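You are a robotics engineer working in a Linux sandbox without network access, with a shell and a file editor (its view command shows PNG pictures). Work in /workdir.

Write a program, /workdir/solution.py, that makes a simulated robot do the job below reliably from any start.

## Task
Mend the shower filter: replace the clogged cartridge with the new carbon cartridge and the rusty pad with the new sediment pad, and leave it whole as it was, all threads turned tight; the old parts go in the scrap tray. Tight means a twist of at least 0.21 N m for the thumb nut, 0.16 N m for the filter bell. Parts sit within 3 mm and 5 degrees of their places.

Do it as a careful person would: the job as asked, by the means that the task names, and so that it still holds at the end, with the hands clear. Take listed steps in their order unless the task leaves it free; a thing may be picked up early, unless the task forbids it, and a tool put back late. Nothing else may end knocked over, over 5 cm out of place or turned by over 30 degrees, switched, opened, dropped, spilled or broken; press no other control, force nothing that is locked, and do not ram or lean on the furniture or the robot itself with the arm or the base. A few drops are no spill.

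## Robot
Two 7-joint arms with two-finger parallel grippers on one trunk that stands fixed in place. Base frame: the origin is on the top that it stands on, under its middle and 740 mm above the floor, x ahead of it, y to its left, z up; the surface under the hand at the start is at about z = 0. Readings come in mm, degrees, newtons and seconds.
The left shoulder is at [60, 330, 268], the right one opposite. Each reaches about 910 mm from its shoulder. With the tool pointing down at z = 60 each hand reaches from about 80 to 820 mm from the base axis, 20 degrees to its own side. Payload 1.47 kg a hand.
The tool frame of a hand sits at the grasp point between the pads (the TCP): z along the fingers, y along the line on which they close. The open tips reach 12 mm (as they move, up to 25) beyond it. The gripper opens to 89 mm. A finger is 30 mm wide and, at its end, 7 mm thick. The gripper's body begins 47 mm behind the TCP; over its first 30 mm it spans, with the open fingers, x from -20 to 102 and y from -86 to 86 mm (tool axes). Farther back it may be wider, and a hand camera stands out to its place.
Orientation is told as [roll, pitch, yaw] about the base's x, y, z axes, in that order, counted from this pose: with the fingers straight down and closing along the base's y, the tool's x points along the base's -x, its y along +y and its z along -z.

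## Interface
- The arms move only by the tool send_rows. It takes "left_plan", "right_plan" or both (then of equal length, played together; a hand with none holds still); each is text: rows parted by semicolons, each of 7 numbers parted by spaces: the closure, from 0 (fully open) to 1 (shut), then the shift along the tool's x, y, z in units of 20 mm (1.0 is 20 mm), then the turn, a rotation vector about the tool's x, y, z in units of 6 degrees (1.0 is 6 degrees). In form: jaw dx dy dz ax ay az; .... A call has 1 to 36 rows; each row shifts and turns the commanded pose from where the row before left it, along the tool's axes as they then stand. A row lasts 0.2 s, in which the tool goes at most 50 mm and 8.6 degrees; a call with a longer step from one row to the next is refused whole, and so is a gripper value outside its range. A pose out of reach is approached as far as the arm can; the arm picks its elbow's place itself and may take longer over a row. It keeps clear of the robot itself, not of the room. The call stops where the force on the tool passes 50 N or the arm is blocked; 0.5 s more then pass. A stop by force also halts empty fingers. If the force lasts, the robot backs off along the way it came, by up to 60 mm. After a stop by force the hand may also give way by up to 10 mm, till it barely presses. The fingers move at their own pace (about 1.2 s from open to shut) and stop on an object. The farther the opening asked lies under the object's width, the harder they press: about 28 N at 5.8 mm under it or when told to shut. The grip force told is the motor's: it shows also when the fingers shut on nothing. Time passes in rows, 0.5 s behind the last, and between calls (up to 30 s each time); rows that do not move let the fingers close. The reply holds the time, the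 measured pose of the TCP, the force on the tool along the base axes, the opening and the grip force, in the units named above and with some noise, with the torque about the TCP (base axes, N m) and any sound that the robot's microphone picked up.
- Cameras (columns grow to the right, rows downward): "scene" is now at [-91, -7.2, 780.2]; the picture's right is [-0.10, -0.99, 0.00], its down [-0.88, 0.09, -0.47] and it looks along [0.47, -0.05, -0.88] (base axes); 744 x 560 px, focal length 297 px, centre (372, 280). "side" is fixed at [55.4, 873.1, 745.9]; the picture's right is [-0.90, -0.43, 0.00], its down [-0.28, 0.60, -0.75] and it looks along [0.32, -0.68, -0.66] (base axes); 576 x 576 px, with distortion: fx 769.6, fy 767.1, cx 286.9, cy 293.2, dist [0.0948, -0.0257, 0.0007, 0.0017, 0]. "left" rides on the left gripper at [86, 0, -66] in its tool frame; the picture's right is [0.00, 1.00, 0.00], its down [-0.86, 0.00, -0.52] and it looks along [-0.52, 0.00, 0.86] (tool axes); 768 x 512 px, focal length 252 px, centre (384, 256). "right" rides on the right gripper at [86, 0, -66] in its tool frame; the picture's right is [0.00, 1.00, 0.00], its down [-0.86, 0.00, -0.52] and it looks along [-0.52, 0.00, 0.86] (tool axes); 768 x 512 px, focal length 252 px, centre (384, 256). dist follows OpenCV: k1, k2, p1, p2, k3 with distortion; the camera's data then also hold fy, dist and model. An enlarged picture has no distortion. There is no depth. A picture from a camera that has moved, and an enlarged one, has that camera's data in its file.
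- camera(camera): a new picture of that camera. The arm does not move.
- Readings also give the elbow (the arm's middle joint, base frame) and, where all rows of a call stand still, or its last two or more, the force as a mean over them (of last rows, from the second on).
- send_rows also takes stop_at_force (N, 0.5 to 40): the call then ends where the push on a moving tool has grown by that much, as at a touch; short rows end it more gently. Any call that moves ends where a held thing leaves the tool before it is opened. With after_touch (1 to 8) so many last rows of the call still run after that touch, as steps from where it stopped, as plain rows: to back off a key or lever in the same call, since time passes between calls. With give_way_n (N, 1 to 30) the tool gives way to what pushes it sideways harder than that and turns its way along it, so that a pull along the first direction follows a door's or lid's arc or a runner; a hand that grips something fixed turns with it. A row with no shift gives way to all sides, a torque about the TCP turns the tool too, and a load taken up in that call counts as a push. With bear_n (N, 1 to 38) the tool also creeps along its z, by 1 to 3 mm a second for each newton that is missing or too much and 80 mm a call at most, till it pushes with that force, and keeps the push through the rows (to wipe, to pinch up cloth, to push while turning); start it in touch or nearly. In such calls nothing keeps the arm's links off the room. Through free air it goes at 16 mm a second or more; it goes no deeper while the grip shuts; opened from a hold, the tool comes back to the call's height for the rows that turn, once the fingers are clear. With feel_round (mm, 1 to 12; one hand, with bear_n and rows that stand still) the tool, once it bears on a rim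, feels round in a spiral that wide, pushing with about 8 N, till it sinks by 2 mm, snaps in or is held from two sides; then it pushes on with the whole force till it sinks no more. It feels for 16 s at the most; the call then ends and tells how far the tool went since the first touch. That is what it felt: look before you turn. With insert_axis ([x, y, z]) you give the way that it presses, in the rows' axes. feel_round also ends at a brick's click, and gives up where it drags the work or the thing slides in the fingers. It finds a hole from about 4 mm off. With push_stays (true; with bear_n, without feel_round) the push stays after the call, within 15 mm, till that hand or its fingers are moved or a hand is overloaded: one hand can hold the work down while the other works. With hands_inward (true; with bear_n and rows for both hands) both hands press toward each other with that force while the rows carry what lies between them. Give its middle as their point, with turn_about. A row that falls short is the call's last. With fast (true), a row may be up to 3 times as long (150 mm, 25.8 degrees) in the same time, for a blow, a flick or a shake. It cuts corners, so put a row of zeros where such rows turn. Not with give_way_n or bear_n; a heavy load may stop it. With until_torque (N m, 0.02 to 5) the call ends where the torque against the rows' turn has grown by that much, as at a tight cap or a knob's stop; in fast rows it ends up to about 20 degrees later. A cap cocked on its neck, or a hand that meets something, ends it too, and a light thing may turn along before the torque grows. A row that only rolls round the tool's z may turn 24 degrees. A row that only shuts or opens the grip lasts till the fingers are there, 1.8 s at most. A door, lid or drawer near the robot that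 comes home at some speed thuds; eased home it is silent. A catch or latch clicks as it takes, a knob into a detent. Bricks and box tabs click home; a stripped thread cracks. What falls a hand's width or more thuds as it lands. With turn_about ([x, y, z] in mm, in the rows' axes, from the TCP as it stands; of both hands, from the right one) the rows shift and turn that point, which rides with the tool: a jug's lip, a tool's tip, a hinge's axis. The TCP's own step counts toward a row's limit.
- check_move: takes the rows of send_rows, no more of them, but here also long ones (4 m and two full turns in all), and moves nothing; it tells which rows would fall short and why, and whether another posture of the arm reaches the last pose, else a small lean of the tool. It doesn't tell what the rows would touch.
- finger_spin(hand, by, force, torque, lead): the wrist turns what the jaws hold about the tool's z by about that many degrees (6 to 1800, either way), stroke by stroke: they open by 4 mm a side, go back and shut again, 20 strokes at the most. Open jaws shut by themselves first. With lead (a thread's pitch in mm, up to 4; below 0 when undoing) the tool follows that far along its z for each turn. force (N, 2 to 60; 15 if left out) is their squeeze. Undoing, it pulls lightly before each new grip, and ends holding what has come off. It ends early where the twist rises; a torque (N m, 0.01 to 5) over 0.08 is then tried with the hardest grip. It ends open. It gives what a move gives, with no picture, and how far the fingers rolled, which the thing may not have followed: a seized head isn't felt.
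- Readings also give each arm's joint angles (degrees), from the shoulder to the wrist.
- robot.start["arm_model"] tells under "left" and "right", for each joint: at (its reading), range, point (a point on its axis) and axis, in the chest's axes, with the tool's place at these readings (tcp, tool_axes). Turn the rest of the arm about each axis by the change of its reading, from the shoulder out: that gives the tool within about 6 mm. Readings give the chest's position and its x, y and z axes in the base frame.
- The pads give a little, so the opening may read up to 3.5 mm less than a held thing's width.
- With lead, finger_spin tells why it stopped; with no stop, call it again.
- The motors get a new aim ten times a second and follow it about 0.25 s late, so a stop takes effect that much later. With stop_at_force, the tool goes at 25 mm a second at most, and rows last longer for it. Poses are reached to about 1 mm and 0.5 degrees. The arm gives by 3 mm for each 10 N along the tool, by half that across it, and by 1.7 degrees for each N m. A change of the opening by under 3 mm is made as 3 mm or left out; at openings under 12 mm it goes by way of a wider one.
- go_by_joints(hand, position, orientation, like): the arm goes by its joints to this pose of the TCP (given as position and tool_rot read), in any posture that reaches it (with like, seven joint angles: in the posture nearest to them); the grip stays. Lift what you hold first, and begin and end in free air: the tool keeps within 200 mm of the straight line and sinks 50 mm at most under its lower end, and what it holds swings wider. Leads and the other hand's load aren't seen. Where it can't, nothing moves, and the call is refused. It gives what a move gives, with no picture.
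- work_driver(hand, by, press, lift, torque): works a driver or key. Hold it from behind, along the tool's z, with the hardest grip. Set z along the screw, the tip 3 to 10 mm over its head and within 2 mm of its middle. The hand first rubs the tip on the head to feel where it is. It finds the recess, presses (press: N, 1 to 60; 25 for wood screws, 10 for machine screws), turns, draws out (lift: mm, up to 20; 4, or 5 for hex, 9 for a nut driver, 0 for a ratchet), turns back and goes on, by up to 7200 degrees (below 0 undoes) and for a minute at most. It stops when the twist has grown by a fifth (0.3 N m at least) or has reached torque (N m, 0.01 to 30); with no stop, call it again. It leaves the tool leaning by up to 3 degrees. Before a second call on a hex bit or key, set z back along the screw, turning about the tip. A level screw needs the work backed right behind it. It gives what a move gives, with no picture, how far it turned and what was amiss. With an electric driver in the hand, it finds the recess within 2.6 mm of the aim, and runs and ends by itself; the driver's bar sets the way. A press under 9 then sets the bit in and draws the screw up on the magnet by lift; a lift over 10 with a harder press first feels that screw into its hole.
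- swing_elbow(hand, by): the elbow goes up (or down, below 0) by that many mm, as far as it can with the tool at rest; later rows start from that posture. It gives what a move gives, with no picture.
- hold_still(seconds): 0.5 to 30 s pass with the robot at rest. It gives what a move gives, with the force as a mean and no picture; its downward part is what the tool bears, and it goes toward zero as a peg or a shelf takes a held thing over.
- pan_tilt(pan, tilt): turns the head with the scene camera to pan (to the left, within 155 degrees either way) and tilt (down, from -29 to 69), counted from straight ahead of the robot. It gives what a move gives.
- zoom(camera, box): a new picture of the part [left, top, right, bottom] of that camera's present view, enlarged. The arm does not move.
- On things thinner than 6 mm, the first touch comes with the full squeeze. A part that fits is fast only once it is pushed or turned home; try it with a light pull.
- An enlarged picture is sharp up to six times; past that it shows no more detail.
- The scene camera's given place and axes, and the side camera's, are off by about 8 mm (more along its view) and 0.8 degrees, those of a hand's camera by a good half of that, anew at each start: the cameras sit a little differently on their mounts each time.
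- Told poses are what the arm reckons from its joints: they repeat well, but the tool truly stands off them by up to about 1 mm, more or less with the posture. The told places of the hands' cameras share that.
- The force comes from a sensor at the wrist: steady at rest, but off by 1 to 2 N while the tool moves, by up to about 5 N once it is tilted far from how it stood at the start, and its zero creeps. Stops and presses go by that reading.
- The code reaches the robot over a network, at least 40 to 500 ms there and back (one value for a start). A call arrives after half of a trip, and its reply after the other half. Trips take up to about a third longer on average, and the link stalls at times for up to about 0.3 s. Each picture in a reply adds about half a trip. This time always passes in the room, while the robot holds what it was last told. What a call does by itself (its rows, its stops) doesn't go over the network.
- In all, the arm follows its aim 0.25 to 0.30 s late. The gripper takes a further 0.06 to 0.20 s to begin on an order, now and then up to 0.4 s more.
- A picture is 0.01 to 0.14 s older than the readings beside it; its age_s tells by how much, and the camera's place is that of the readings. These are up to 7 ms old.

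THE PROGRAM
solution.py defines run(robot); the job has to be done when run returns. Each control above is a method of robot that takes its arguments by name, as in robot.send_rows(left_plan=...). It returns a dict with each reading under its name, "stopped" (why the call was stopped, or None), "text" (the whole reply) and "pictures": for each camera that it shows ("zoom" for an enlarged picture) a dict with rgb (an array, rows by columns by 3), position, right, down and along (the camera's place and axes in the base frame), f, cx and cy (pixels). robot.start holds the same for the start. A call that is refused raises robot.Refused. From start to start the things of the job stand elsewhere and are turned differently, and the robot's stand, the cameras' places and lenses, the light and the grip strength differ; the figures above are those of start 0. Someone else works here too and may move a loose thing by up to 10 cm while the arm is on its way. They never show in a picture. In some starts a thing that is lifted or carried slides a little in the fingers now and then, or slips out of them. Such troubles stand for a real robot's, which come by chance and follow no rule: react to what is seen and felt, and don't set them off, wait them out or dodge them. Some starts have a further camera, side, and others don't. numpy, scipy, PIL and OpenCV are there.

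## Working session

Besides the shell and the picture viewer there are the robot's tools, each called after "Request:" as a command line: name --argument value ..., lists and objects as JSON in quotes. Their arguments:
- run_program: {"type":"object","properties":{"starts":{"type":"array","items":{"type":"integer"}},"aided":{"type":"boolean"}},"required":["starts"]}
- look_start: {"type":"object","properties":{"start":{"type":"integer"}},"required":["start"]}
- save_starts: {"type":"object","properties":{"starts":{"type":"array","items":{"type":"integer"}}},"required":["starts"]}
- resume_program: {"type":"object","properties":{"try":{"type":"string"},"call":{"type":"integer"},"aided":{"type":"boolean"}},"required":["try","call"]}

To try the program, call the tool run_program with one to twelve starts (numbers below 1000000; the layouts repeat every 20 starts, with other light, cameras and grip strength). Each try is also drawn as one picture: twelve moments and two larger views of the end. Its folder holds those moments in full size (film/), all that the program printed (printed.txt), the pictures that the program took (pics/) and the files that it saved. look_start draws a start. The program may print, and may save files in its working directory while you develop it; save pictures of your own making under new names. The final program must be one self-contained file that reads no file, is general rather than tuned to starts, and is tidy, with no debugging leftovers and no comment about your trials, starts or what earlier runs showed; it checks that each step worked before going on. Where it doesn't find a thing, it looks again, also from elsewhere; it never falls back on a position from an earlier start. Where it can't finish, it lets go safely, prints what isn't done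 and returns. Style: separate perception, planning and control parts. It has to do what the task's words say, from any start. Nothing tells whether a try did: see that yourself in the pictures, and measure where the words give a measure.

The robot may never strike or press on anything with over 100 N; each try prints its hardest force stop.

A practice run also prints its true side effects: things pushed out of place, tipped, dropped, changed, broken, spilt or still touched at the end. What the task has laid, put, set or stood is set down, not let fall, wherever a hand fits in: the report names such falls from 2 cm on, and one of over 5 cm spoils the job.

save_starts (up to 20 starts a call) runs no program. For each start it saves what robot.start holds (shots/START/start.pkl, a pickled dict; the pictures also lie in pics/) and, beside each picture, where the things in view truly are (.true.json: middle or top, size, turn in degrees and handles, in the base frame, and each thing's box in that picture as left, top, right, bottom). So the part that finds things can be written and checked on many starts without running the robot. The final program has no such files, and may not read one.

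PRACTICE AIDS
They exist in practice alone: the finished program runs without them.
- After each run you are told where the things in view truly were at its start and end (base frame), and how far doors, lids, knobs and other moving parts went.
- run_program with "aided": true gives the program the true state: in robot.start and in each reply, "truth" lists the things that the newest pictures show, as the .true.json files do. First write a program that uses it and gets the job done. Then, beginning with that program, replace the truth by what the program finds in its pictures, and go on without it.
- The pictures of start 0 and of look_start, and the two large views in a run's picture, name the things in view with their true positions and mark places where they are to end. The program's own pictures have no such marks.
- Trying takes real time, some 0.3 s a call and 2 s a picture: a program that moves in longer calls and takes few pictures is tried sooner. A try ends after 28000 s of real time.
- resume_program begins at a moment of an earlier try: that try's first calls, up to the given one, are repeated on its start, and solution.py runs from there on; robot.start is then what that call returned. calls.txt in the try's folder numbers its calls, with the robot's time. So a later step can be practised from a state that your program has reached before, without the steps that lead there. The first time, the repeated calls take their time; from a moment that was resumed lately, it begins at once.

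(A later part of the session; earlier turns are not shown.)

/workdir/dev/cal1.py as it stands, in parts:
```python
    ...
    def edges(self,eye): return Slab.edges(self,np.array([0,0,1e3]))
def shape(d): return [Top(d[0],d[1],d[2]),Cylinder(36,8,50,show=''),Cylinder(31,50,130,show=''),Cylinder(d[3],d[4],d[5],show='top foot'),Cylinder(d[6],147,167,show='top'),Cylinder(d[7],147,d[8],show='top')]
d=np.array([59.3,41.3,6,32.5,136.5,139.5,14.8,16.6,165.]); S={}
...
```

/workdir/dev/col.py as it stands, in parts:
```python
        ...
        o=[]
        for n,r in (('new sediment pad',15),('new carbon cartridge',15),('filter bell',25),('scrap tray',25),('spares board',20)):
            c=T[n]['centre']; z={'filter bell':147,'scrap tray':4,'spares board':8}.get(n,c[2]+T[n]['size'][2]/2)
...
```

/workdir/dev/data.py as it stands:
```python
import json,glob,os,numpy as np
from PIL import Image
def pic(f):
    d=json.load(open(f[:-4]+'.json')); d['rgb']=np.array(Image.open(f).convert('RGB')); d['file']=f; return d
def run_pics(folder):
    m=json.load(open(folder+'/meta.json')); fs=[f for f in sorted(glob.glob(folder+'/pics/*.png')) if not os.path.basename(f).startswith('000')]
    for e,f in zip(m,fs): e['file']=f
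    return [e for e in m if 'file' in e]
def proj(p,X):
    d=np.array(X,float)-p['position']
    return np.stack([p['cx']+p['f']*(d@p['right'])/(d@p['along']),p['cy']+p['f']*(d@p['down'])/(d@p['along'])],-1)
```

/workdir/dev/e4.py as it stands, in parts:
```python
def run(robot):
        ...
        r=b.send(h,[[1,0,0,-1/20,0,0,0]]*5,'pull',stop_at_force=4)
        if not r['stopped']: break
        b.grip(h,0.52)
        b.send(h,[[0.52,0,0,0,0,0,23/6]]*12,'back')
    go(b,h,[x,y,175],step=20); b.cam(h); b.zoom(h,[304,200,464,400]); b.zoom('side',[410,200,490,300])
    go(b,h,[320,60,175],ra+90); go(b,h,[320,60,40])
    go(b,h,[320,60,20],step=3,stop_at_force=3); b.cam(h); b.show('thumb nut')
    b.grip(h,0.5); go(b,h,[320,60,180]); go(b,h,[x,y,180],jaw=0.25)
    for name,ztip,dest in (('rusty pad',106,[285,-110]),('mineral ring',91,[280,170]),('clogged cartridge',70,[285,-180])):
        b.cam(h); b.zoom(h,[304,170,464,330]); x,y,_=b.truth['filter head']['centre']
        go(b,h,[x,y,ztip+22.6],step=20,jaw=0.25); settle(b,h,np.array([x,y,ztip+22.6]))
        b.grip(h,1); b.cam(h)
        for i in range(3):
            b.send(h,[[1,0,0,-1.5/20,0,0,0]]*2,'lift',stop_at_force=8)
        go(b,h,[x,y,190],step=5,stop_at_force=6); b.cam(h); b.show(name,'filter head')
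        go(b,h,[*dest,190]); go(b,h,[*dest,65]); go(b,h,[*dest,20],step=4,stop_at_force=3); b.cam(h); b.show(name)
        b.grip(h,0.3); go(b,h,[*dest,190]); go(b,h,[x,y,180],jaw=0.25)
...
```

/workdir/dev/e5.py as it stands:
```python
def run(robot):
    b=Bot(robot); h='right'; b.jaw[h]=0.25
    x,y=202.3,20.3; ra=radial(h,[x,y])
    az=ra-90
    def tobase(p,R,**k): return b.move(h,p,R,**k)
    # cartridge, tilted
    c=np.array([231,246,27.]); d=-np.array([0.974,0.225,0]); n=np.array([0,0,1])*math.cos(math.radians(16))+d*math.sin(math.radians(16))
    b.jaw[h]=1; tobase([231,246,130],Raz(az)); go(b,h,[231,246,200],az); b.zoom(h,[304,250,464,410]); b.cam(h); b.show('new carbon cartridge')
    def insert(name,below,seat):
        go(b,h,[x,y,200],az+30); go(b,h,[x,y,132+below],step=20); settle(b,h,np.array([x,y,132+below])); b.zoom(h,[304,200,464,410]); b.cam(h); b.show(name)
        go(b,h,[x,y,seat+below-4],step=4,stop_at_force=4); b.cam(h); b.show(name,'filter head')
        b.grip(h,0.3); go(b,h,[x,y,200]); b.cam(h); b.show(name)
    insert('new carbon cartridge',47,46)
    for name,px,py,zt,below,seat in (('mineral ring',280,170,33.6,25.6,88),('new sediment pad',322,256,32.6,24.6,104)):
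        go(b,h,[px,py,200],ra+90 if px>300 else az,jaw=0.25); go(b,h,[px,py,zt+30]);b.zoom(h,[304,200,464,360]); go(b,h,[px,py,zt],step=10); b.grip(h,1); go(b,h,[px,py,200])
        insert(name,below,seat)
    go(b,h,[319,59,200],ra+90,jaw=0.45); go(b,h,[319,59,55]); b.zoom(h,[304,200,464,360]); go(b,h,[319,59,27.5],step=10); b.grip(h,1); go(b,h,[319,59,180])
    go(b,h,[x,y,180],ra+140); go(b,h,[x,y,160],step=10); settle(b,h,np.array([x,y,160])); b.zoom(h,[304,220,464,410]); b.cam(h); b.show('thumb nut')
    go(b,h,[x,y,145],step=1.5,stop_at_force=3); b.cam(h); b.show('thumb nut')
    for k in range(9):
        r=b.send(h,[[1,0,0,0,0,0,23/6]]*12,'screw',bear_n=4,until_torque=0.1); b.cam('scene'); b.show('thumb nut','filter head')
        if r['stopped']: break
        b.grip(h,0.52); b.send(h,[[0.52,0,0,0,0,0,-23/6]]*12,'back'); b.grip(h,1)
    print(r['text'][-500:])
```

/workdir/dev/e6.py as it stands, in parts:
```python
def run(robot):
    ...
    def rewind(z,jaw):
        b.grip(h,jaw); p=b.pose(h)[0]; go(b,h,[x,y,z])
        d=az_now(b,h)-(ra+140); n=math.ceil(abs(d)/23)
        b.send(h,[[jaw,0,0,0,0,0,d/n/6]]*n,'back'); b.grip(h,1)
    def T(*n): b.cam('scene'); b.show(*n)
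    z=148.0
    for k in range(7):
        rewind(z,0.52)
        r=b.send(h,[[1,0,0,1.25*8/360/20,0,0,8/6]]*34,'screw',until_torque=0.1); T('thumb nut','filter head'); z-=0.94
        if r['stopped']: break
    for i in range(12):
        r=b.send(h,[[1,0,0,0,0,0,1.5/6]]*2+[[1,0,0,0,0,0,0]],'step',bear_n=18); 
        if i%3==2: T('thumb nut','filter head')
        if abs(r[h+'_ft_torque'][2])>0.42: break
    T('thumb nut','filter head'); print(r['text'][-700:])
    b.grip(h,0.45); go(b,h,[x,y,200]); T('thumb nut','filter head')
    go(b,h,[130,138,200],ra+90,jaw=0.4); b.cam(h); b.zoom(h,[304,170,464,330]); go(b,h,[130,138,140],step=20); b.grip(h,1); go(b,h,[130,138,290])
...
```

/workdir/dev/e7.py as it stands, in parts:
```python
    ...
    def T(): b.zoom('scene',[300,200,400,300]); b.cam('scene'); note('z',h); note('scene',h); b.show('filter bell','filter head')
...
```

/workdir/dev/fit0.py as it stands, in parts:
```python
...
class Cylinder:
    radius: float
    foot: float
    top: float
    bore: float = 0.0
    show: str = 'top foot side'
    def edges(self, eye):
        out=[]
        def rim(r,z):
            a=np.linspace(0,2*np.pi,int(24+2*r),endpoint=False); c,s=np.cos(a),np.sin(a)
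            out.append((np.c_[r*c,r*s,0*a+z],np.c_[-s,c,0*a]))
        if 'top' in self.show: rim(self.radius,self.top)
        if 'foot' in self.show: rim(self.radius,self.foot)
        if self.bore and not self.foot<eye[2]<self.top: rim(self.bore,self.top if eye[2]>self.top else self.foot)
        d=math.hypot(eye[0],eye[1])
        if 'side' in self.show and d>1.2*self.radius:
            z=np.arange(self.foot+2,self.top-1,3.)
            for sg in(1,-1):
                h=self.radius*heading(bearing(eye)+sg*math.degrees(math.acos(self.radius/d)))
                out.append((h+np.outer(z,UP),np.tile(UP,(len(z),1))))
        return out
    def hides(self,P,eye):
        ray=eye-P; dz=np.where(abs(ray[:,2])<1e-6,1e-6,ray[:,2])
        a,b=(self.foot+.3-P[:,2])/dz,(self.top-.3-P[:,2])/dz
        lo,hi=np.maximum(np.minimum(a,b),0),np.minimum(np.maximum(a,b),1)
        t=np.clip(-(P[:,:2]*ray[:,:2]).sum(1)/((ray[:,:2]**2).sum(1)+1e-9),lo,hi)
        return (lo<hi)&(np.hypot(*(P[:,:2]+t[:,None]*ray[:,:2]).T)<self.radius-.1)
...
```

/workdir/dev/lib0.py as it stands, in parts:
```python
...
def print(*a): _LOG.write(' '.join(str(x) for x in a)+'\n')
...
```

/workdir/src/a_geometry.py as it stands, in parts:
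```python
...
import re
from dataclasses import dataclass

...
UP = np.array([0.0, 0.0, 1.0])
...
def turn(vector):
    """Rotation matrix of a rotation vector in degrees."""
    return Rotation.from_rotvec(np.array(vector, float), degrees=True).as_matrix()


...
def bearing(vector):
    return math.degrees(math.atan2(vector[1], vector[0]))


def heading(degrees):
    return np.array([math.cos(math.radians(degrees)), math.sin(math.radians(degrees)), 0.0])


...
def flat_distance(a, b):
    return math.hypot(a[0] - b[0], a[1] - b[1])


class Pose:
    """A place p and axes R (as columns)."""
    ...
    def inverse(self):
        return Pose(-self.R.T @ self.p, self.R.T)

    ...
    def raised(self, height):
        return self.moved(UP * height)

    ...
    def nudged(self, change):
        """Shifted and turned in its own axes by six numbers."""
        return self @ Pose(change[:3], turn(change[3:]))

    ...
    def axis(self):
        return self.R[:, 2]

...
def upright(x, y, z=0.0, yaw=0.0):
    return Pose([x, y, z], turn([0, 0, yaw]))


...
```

```bash
cd /workdir && cat > src/b_things.py <<'E'
# =============================================================================
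# The things of the job
# =============================================================================


@dataclass(frozen=True)
class Cylinder:
    """A cylinder on the z axis. `seen` names the edges that show in pictures."""
    radius: float
    foot: float
    top: float
    seen: str = "top foot side"

    def edges(self, eye):
        """Points on its edges as seen from the eye, and their tangents."""
        edges = []
        for name, z in (("top", self.top), ("foot", self.foot)):
            if name in self.seen:
                a = np.linspace(0, 2 * np.pi, int(24 + 2 * self.radius), endpoint=False)
                ring = np.c_[np.cos(a), np.sin(a), 0 * a]
                edges.append((ring * self.radius + UP * z, np.cross(UP, ring)))
        distance = math.hypot(eye[0], eye[1])
        if "side" in self.seen and distance > 1.2 * self.radius:
            line = np.outer(np.arange(self.foot + 1.5, self.top - 1, 3), UP)
            aside = math.degrees(math.acos(self.radius / distance))
            for way in (bearing(eye) - aside, bearing(eye) + aside):
                edges.append((line + self.radius * heading(way), 0 * line + UP))
        return edges

    def hides(self, points, eye):
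        ray = eye - points
        rise = np.where(abs(ray[:, 2]) < 1e-6, 1e-6, ray[:, 2])
        ends = (np.array([[self.foot + 0.2], [self.top - 0.2]]) - points[:, 2]) / rise
        first, last = np.maximum(ends.min(0), 0), np.minimum(ends.max(0), 1)
        along = -(points[:, :2] * ray[:, :2]).sum(1) / ((ray[:, :2] ** 2).sum(1) + 1e-9)
        nearest = points[:, :2] + np.clip(along, first, last)[:, None] * ray[:, :2]
        return (first < last) & (np.hypot(*nearest.T) < self.radius - 0.05)

    def gap(self, points):
        aside = np.hypot(points[:, 0], points[:, 1]) - self.radius
        return np.maximum(aside, np.maximum(points[:, 2] - self.top, self.foot - points[:, 2]))


@dataclass(frozen=True)
class Box:
    """A box about the z axis, of which the upper outline shows. With a wall it is hollow."""
    half_x: float
    half_y: float
    foot: float
    top: float
    seen: str = "top"
    wall: float = 0.0

    def edges(self, eye):
        edges = []
        for side in range(4 if self.seen else 0):
            out, half = (self.half_y, self.half_x) if side % 2 else (self.half_x, self.half_y)
            tangent = heading(90 * side + 90)
            line = np.outer(np.linspace(-0.85, 0.85, 26) * half, tangent)
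            edges.append((line + out * heading(90 * side) + UP * self.top, 0 * line + tangent))
        return edges

    def hides(self, points, eye):
        return np.zeros(len(points), bool)

    def gap(self, points):
        aside = np.maximum(abs(points[:, 0]) - self.half_x, abs(points[:, 1]) - self.half_y)
        if self.wall:
            aside = np.maximum(aside, -aside - self.wall)
        return np.maximum(aside, points[:, 2] - self.top)


def lifted(shape, height, **changes):
    return tuple(replace(solid, foot=solid.foot + height, top=solid.top + height, **changes)
                 for solid in shape)


@dataclass(frozen=True)
class Colour:
    """Log ratios to the table's wood: red to green, blue to green, and brightness."""
    mean: tuple
    spread: tuple

    def likeness(self, tones):
        return np.exp(-0.5 * (((tones - self.mean) / self.spread) ** 2).sum(-1))


WOOD = Colour((0.0, 0.0, 0.0), (0.09, 0.1, 0.45))
WHITE = Colour((-0.09, 0.15, 0.33), (0.06, 0.06, 0.2))
PAPER = Colour((-0.08, 0.13, 0.05), (0.06, 0.06, 0.25))
GREY = Colour((-0.1, 0.19, -0.05), (0.06, 0.07, 0.4))
BLUE = Colour((-0.5, 0.6, -0.35), (0.22, 0.22, 0.4))
TEAL = Colour((-0.55, 0.12, 0.05), (0.22, 0.12, 0.4))
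ORANGE = Colour((0.45, -0.42, -0.25), (0.18, 0.25, 0.4))
TAN = Colour((0.03, -0.08, -0.3), (0.06, 0.09, 0.2))
RED = Colour((0.8, 0.15, -0.8), (0.35, 0.15, 0.6))


@dataclass(frozen=True, eq=False)
class Part:
    """A round part of the filter. Its frame is at the middle of its foot, z up its axis."""
    name: str
    shape: tuple
    colour: Colour
    face: tuple         # inner radius, outer radius and height of its coloured upper face
    seat: float         # height of its foot in the whole filter
    width: float        # across the place where it is gripped
    grip: float         # height of the TCP over its foot when gripped
    pitch: float = 0.0  # of its thread
    thread: float = 0.0  # how far over the seat its foot meets the thread
    tight: float = 0.0  # the least twist, in N m

    @property
    def radius(self):
        return max(solid.radius for solid in self.shape)

    @property
    def height(self):
        return max(solid.top for solid in self.shape)


def disc(name, colour, height, seat):
    shape = (Cylinder(24.9, 0.4, height - 0.4), Cylinder(7, 0, height, "top foot"))
    return Part(name, shape, colour, (7, 25, height), seat, 50, 25)


def cartridge(name, colour):
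    shape = (Cylinder(24.9, 0.3, 3, "top foot"), Cylinder(24, 3, 39, "side"),
             Cylinder(24.9, 39, 41.7, "top foot"), Cylinder(7, 0, 42, "top foot"))
    return Part(name, shape, colour, (7, 25, 42), 46, 50, 44)


OLD_CARTRIDGE = cartridge("clogged cartridge", TAN)
NEW_CARTRIDGE = cartridge("new carbon cartridge", BLUE)
RING = disc("mineral ring", TEAL, 16, 88)
OLD_PAD = disc("rusty pad", ORANGE, 12, 104)
NEW_PAD = disc("new sediment pad", WHITE, 12, 104)
NUT = Part("thumb nut", (Cylinder(14.7, 0.4, 13.6), Cylinder(4.6, 0, 14, "top foot")),
           GREY, (4.6, 14.5, 14), 116, 29, 27.5, pitch=1.25, thread=11, tight=0.21)
BELL = Part("filter bell",
            (Cylinder(34, 0, 12, ""), Cylinder(31.5, 12, 101, ""),
             Cylinder(32.5, 101, 103.8, "top foot"), Cylinder(16.7, 108, 128.8, "top side"),
             Cylinder(14.75, 128.8, 131, "top")),
            WHITE, (0, 32, 104), 36, 33.5, 140, pitch=2.5, thread=7.5, tight=0.16)

STEM_TOP = 128.0
BASE = (Box(58.6, 40.9, 0, 8), Box(66, 12, 0, 34, ""), Cylinder(35, 8, 46, ""))
STEM = (Cylinder(6, 46, 113, "side"), Cylinder(4, 113, 127, "side"),
        Cylinder(3, 127, STEM_TOP, "top"))
TRAY = (Box(80, 60, 0, 30, wall=5),)
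TRAY_FLOOR = 4.0
BOARD_TOP = 8.5
LEAFLET = (Box(148.5, 210, -150, 0),)
LEAFLET_FACE = Pose(R=turn([0, -63, 0])) @ Pose([148.5, 0, 0])


def filter_shape(parts):
    """The head with these parts on it. Discs have play on the stem, so they only hide."""
    if BELL in parts:
        return BASE + lifted(BELL.shape, BELL.seat)
    shape = BASE + STEM
    for part in parts:
        shape += lifted(part.shape, part.seat, **({} if part.pitch else {"seen": ""}))
    return shape


E
sed -i 's/from dataclasses import dataclass/from dataclasses import dataclass, replace/' src/a_geometry.py
cat > src/c_perception.py <<'E'
# =============================================================================
# Perception
# =============================================================================

CELL = 2.0
TABLE = np.stack(np.meshgrid(np.arange(-60, 520, CELL), np.arange(-520, 620, CELL), [0.0],
                             indexing="ij"), -1)[:, :, 0]

# How firmly a fit holds on to its first guess: x, y, z and the turns about them.
FREE_PART = np.array([0.01, 0.01, 0.01, 0.02, 0.02, 1e3])
STANDING = np.array([0.01, 0.01, 3.0, 40.0, 40.0, 0.01])
ON_TABLE = np.array([0.01, 0.01, 1e3, 1e4, 1e4, 0.01])
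MOUNT = np.array([0.02, 0.02, 0.02, 1.0, 1.0, 1.0])


def picture_pose(picture):
    axes = np.c_[picture["right"], picture["down"], picture["along"]]
    return Pose(picture["position"], Rotation.from_matrix(axes).as_matrix())


def sample(image, pixels):
    pixels = np.clip(pixels, -9, 9999).astype(np.float32)
    return cv2.remap(image, pixels[..., 0], pixels[..., 1], cv2.INTER_LINEAR,
                     borderMode=cv2.BORDER_REPLICATE)


def cell_of(points):
    index = np.round((points[..., :2] - TABLE[0, 0, :2]) / CELL).astype(int)
    index = np.clip(index, 0, np.array(TABLE.shape[:2]) - 1)
    return index[..., 0], index[..., 1]


class View:
    """A picture, with its camera's told place corrected by the error of the mount."""

    def __init__(self, picture, mount, wood=None):
        self.told = picture_pose(picture)
        self.pose = self.told @ mount
        self.focus = picture["f"]
        self.centre = np.array([picture["cx"], picture["cy"]]) - 0.5
        self.rgb = np.asarray(picture["rgb"], np.float32)[..., :3]
        self.lab = cv2.cvtColor(self.rgb / 255, cv2.COLOR_RGB2Lab) * np.float32([1, 1.5, 1.5])
        self.smooth = cv2.GaussianBlur(self.lab, (0, 0), 1.0)
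        self.wood = self.table_colour() if wood is None else wood

    def project(self, points, pose=None):
        local = (pose or self.pose).local(points)
        return self.centre + self.focus * local[..., :2] / np.maximum(local[..., 2:], 1)

    def scale(self, points):
        """Pixels for each mm at these points."""
        return self.focus / np.maximum(self.pose.local(points)[..., 2], 1)

    def shows(self, points):
        pixels = self.project(points)
        return ((pixels > 2) & (pixels < np.array(self.rgb.shape[1::-1]) - 3)).all(-1)

    def table_colour(self):
        near = TABLE[(abs(TABLE[..., 0] - 170) < 120) & (abs(TABLE[..., 1]) < 260)][::7]
        return np.median(sample(self.rgb, self.project(near[self.shows(near)])[None])[0], 0)

    def tones(self, points):
        """The colours at a grid of points, in the terms of Colour."""
        ratio = np.log((sample(self.rgb, self.project(points)) + 2) / (self.wood + 2))
        red, green, blue = np.moveaxis(ratio, -1, 0)
        return np.stack([red - green, blue - green, green], -1)

    def likeness(self, colour, points):
        return colour.likeness(self.tones(points)) * self.shows(points)

    def outline(self, shape, pose):
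        """A shape's visible edges: own points, pixels, normals in the picture, scales."""
        eye = pose.local(self.pose.p)
        points, tangents = map(np.vstack, zip(*(e for solid in shape for e in solid.edges(eye))))
        hidden = np.any([solid.hides(points, eye) for solid in shape], 0)
        keep = ~hidden & self.shows(pose(points))
        points, tangents = points[keep], tangents[keep]
        pixels = self.project(pose(points))
        along = self.project(pose(points + 0.1 * tangents)) - pixels
        normals = along[:, ::-1] * [-1, 1] / (np.linalg.norm(along, axis=1)[:, None] + 1e-9)
        return points, pixels, normals, self.scale(pose(points))


class Edges:
    """The edges that a view has within some mm of a shape's outline."""

    def __init__(self, view, shape, pose, reach):
        self.view = view
        self.points, pixels, self.normals, self.scales = view.outline(shape, pose)
        self.pixels, self.weights = pixels, np.zeros(len(pixels))
        if len(pixels) == 0:
            return
        width = max(reach * np.median(self.scales), 2.5)
        steps = np.arange(-math.ceil(width) - 1, math.ceil(width) + 1.1, 0.5)
        lines = pixels[:, None] + steps[:, None] * self.normals[:, None]
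        along = self.normals[:, None, ::-1] * [-2, 2]
        profile = sum(sample(view.smooth, lines + k * along) for k in (-1, 0, 1)) / 3
        slope = np.linalg.norm(profile[:, 2:] - profile[:, :-2], axis=2)
        before, here, after = slope[:, :-2], slope[:, 1:-1], slope[:, 2:]
        peaks = (here >= before) & (here > after) & (here > 0.7)
        merit = peaks * np.sqrt(here) * np.exp(-(steps[2:-2] / width) ** 2)
        best = np.arange(len(pixels)), merit.argmax(1)
        bend = np.minimum(before[best] - 2 * here[best] + after[best], -1e-6)
        offset = steps[2:-2][best[1]] + np.clip(0.25 * (before[best] - after[best]) / bend, -1, 1)
        self.pixels = pixels + offset[:, None] * self.normals
        self.weights = peaks[best] * np.minimum(here[best] / 3, 1)

    def misses(self, pose, camera=None):
        """How far, in mm, the outline at this pose lies from the edges."""
        pixels = self.view.project(pose(self.points), camera)
        return ((pixels - self.pixels) * self.normals).sum(1) / self.scales

    def support(self, pose):
        """The share of the outline that lies on an edge."""
        close = abs(self.misses(pose)) < np.maximum(0.5, 1.2 / self.scales)
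        return (close * np.minimum(2 * self.weights, 1)).sum() / max(len(close), 40)


@dataclass
class Fit:
    pose: Pose
    support: float


def solve(misses, weights, stiffness, change, tolerance):
    """Robust Gauss-Newton steps; the stiffness draws the change toward zero."""
    for _ in range(4):
        now = misses(change)
        slopes = np.array([misses(change + d) - now for d in 1e-3 * np.eye(len(change))]) / 1e-3
        trust = weights / (1 + (now / tolerance) ** 2)
        change = change - np.linalg.solve((slopes * trust) @ slopes.T + np.diag(stiffness),
                                          slopes @ (trust * now) + stiffness * change)
    return change


def refine(view, shape, guess, stiffness, reaches=(3, 2, 1.2, 0.8, 0.8)):
    """Draw a shape's outline onto the edges near it."""
    change = np.zeros(6)
    for reach in reaches:
        edges = Edges(view, shape, guess.nudged(change), reach)
        change = solve(lambda c: edges.misses(guess.nudged(c)), edges.weights, stiffness,
                       change, reach / 3)
    pose = guess.nudged(change)
    return Fit(pose, edges.support(pose))


def align(view, shape, guesses, span, step=1.0):
    """Slide each guess level over the picture to where its outline meets the most edges."""
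    size = step * float(view.scale(guesses[0].p))
    blurred = cv2.GaussianBlur(view.lab, (0, 0), max(0.8 * size, 0.8))
    slopes = [cv2.Sobel(blurred, -1, *order) * (max(size, 1) / 8) for order in ((1, 0), (0, 1))]
    line = np.arange(-span, span + 0.1, step)
    shifts = np.stack(np.meshgrid(line, line, [0.0]), -1).reshape(-1, 3)
    fits = []
    for guess in guesses:
        points, _, normals, _ = view.outline(shape, guess)
        if len(points) < 20:
            continue
        few = slice(None, None, 1 + len(points) // 130)
        moved = guess(points[few]) + shifts[:, None]
        across, down = (sample(slope, view.project(moved)) for slope in slopes)
        x, y = normals[few].T[..., None].astype(np.float32)
        strength = np.maximum(np.linalg.norm(across * x + down * y, axis=2)
                              - np.linalg.norm(across * y - down * x, axis=2), 0)
        scores = (strength / (strength + 2) * view.shows(moved)).mean(1)
        fits.append(Fit(guess.moved(shifts[scores.argmax()]), scores.max()))
    return [fit.pose for fit in sorted(fits, key=lambda fit: -fit.support)]


def best_fit(view, shape, guesses, stiffness, span, step=1.0, tries=3):
    poses = align(view, shape, guesses, span, step)[:tries]
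    fits = [refine(view, shape, pose, stiffness) for pose in poses]
    return max(fits, key=lambda fit: fit.support, default=Fit(guesses[0], 0.0))


def has_colour(view, part, pose):
    """Whether the part's face has its hue; enlarged pictures differ in brightness."""
    inner, outer, height = part.face
    ring = np.array([heading(a) for a in range(0, 360, 10)]) * (inner + 2 * outer) / 3
    tones = np.median(view.tones(pose(ring + UP * height)[None])[0], 0)
    return part.colour.likeness(np.r_[tones[:2], part.colour.mean[2]]) > 0.05


def tipped(part, pose, tilt, ways):
    """The pose tipped about the part's upper face, in so many directions."""
    face = Pose(UP * part.face[2])
    return [pose @ face @ Pose(R=turn(tilt * heading(360 * k / ways))) @ face.inverse()
            for k in range(ways)]


def measure_part(view, part, guesses, span):
    """The pose of a part near one of the guesses, or None."""
    fit = best_fit(view, part.shape, guesses, FREE_PART, span)
    return fit.pose if fit.support > 0.55 and has_colour(view, part, fit.pose) else None


def measure_filter(view, parts, guess, span, turns, step=1.0):
    """The pose of the head with these parts on it, or None."""
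    guesses = [upright(*guess.p[:2], yaw=guess.yaw + by) for by in turns]
    fit = best_fit(view, filter_shape(parts), guesses, STANDING, span, step)
    return fit.pose if fit.support > 0.5 else None


def calibrate(views, shape, guess):
    """The error of a hand camera's mount, from views of one standing thing, or None."""
    loose = np.array([0.01, 0.01, 0.01, 1.0, 1.0, 0.1])
    heights = [guess.raised(z) for z in (-10, -5, 0, 5, 10)]
    poses = [best_fit(view, shape, heights, loose, 18).pose for view in views]
    change = np.zeros(12)
    for reach in (6, 2, 1.5, 1.2, 0.8, 0.8):
        edges = [Edges(view, shape, pose, min(reach, 2)) for view, pose in zip(views, poses)]

        def misses(c):
            mount, pose = Pose().nudged(c[:6]), guess.nudged(c[6:])
            return np.concatenate([e.misses(pose, e.view.told @ mount) for e in edges])

        weights = np.concatenate([e.weights for e in edges])
        stiffness = np.r_[MOUNT, STANDING * [1, 1, 1e4, 1, 1, 1]]
        change = solve(misses, weights, stiffness, change, reach / 3)
        mount, poses = Pose().nudged(change[:6]), [guess.nudged(change[6:])] * len(views)
        for view in views:
            view.pose = view.told @ mount
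    good = np.median([e.support(poses[0]) for e in edges]) > 0.6
    return mount if good else None


def sightings(view, part, foot, most=4):
    """Places in a wide view where a face of the part's size and colour shows, best first."""
    inner, outer, height = part.face
    radii = np.hypot(*np.mgrid[-24:25, -24:25]) * CELL
    face = (radii > inner + 1) & (radii < outer - 1)
    around = (radii > outer + 3) & (radii < outer + 11)
    hole = radii < inner - 1
    pattern = face / face.sum() - 0.8 * around / around.sum() - 0.25 * hole / max(hole.sum(), 1)
    score = cv2.filter2D(view.likeness(part.colour, TABLE + UP * (foot + height)), -1, pattern)
    peaks = (score == ndimage.maximum_filter(score, int(2 * outer / CELL))) & (score > 0.1)
    return [Pose(p + UP * foot) for p in TABLE[peaks][np.argsort(-score[peaks])]][:most * 4]


def measure_tray(view, guess, span=14):
    guesses = [guess.nudged([0, 0, 0, 0, 0, by]) for by in (0, -4, 4)]
    fit = best_fit(view, TRAY, guesses, ON_TABLE, span, 2.0)
    floor = fit.pose(np.mgrid[-60:61:10, -40:41:10, 15:16].T.reshape(1, -1, 3))
    return fit.pose if fit.support > 0.3 and view.likeness(RED, floor).mean() > 0.25 else None


def find_tray(view):
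    """The largest red patch of the tray's size."""
    labels, count = ndimage.label(view.likeness(RED, TABLE + UP * 25) > 0.2)
    for label in 1 + np.argsort(-np.bincount(labels.ravel())[1:])[:min(count, 3)]:
        middle, sides, yaw = cv2.minAreaRect(TABLE[labels == label][:, :2].astype(np.float32))
        if 135 < max(sides) < 200 and 95 < min(sides) < 150:
            return measure_tray(view, upright(*middle, yaw=yaw + 90 * (sides[0] < sides[1])))
    return None


def find_leaflet(view):
    """The pose of the leaflet's face: paper inside its outline, none just outside."""
    def grid(xs, ys):
        return LEAFLET_FACE(np.stack(np.meshgrid(xs, ys, [0.0]), -1).reshape(-1, 3))

    inside = np.vstack([grid([-141, -132], np.linspace(-200, 200, 12)),
                        grid(np.linspace(-120, 60, 6), [-203, 203])])
    outside = np.vstack([grid([-156, -170], np.linspace(-200, 200, 12)),
                         grid(np.linspace(-120, 60, 6), [-222, 222])])
    places = TABLE[90::2, ::3].reshape(-1, 1, 3)
    best = Fit(None, 0.35)
    for yaw in range(-24, 25, 2):
        paper = [view.likeness(PAPER, places + upright(0, 0, yaw=yaw)(points)).mean(1)
                 for points in (inside, outside)]
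        scores = paper[0] - paper[1]
        if scores.max() > best.support:
            best = Fit(upright(*places[scores.argmax(), 0, :2], yaw=yaw) @ LEAFLET_FACE,
                       scores.max())
    return best.pose


def shadow_of(view, shape, pose):
    """The cells of the table that a thing covers in a view."""
    points = []
    for solid in shape:
        eye = pose.local(view.pose.p)
        points += [edge[0] for z in (solid.foot, solid.top)
                   for edge in replace(solid, top=z, seen="top").edges(eye)]
    rays = pose(np.vstack(points)) - view.pose.p
    ground = view.pose.p - rays * (view.pose.p[2] / np.minimum(rays[:, 2:], -1))
    mask = np.zeros(TABLE.shape[:2], np.uint8)
    cv2.fillConvexPoly(mask, cv2.convexHull(np.stack(cell_of(ground)[::-1], -1)), 1)
    return ndimage.binary_dilation(mask, iterations=8)


def map_table(view, things):
    """For each cell, how far it is to the end of the bare, even wood and to unknown clutter."""
    wood = view.likeness(WOOD, TABLE) > 0.15
    lab = sample(view.smooth, view.project(TABLE))
    slope = np.sqrt(sum((np.gradient(lab, axis=axis) ** 2).sum(-1) for axis in (0, 1)))
    uneven = ndimage.binary_opening(slope > 1.3, np.ones((2, 2)))
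    known = np.any([shadow_of(view, shape, pose) for shape, pose in things], 0)
    clutter = ndimage.binary_opening(~wood & ~known & view.shows(TABLE), iterations=5)
    return (CELL * ndimage.distance_transform_edt(wood & ~uneven),
            CELL * ndimage.distance_transform_edt(~clutter))


E
cat > dev/P.py <<'E'
import sys,warnings,time; sys.path.insert(0,'/workdir/dev')
from data import *
for f in ('a_geometry','b_things','c_perception'): exec(compile(open(f'/workdir/src/{f}.py').read(),f,'exec'))
PARTS={p.name:p for p in (OLD_CARTRIDGE,NEW_CARTRIDGE,RING,OLD_PAD,NEW_PAD,NUT,BELL)}
def draw(view,items,im=None,col=(255,0,0)):
    im=view.rgb.astype(np.uint8).copy() if im is None else im
    for shape,pose in items:
        if pose is None: continue
        for u in view.outline(shape,pose)[1]: cv2.circle(im,tuple(int(v) for v in np.round(u*16)),16,col,-1,cv2.LINE_AA,4)
    return im
def sheet(ims,cols,path='/workdir/v/a.png',scale=1):
    ims=[cv2.resize(i,None,fx=scale,fy=scale,interpolation=cv2.INTER_AREA) for i in ims]; h=max(i.shape[0] for i in ims); w=max(i.shape[1] for i in ims)
    o=np.zeros((h*((len(ims)+cols-1)//cols),w*cols,3),np.uint8)
    for k,i in enumerate(ims): o[k//cols*h:k//cols*h+i.shape[0],k%cols*w:k%cols*w+i.shape[1]]=i
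    Image.fromarray(o).save(path)
def centre(part,pose): return pose(UP*part.height/2)
r1=lambda x:np.round(x,1).tolist()
E
cat > dev/t_over.py <<'E'
exec(open('/workdir/dev/P.py').read())
ims=[]
for d in sorted(glob.glob('runs/01[02]_start*')):
    if not os.path.exists(d+'/meta.json'): continue
    es=run_pics(d)
    for k,e in enumerate(es):
        if e['tag']!='over' or (e['hand']=='right' and '012' in d): continue
        t0=time.time(); v=View(pic(e['file']),Pose()); T=e['truth']; tray=find_tray(v); t1=time.time(); leaf=find_leaflet(v); t2=time.time()
        o=[d[-7:]]
        o.append('tray '+str(None if tray is None else (r1(tray.p[:2]-T['scrap tray']['centre'][:2]),round((tray.yaw-T['scrap tray']['yaw']+90)%180-90,1))))
        L=T['shower filter leaflet']
        if leaf: f=leaf@LEAFLET_FACE.inverse(); o.append('leaf '+str((r1(f.local(L['centre'])[:2]),round(f.yaw-L['yaw']-90,1))))
        things=[(TRAY,tray),(LEAFLET,leaf),(filter_shape([BELL]),upright(*T['filter head']['centre'][:2],0,T['filter head']['yaw']))]
        for part,foot in((BELL,36),(NEW_PAD,4),(NEW_CARTRIDGE,4)):
            c=T[part.name]['centre']; s=sightings(v,part,foot); ds=[flat_distance(p.p,c) for p in s]; i=int(np.argmin(ds)); o.append(f'{part.name[-4:]} #{i}/{len(s)} {ds[i]:.0f}')
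            if part is not BELL: things.append((part.shape,s[i]))
        print(*o,round(t1-t0,1),round(t2-t1,1))
        bare,clut=map_table(v,[t for t in things if t[1] is not None])
        top=sample(v.rgb,v.project(TABLE)); top[bare>37]*=[.6,1,.6]; top[bare==0]*=.6; top[clut==0]=top[clut==0]*.5+[120,0,120]
        ims+=[cv2.resize(draw(v,things),None,fx=.566,fy=.566,interpolation=cv2.INTER_AREA),top.clip(0,255).astype(np.uint8)]
sheet([np.hstack(ims[i:i+2]) for i in range(0,len(ims),2)],2,scale=.85)
E
python3 dev/t_over.py
```

```text
Traceback (most recent call last):
  File "/workdir/dev/t_over.py", line 11, in <module>
    L=T['shower filter leaflet']
      ~^^^^^^^^^^^^^^^^^^^^^^^^^
KeyError: 'shower filter leaflet'
```

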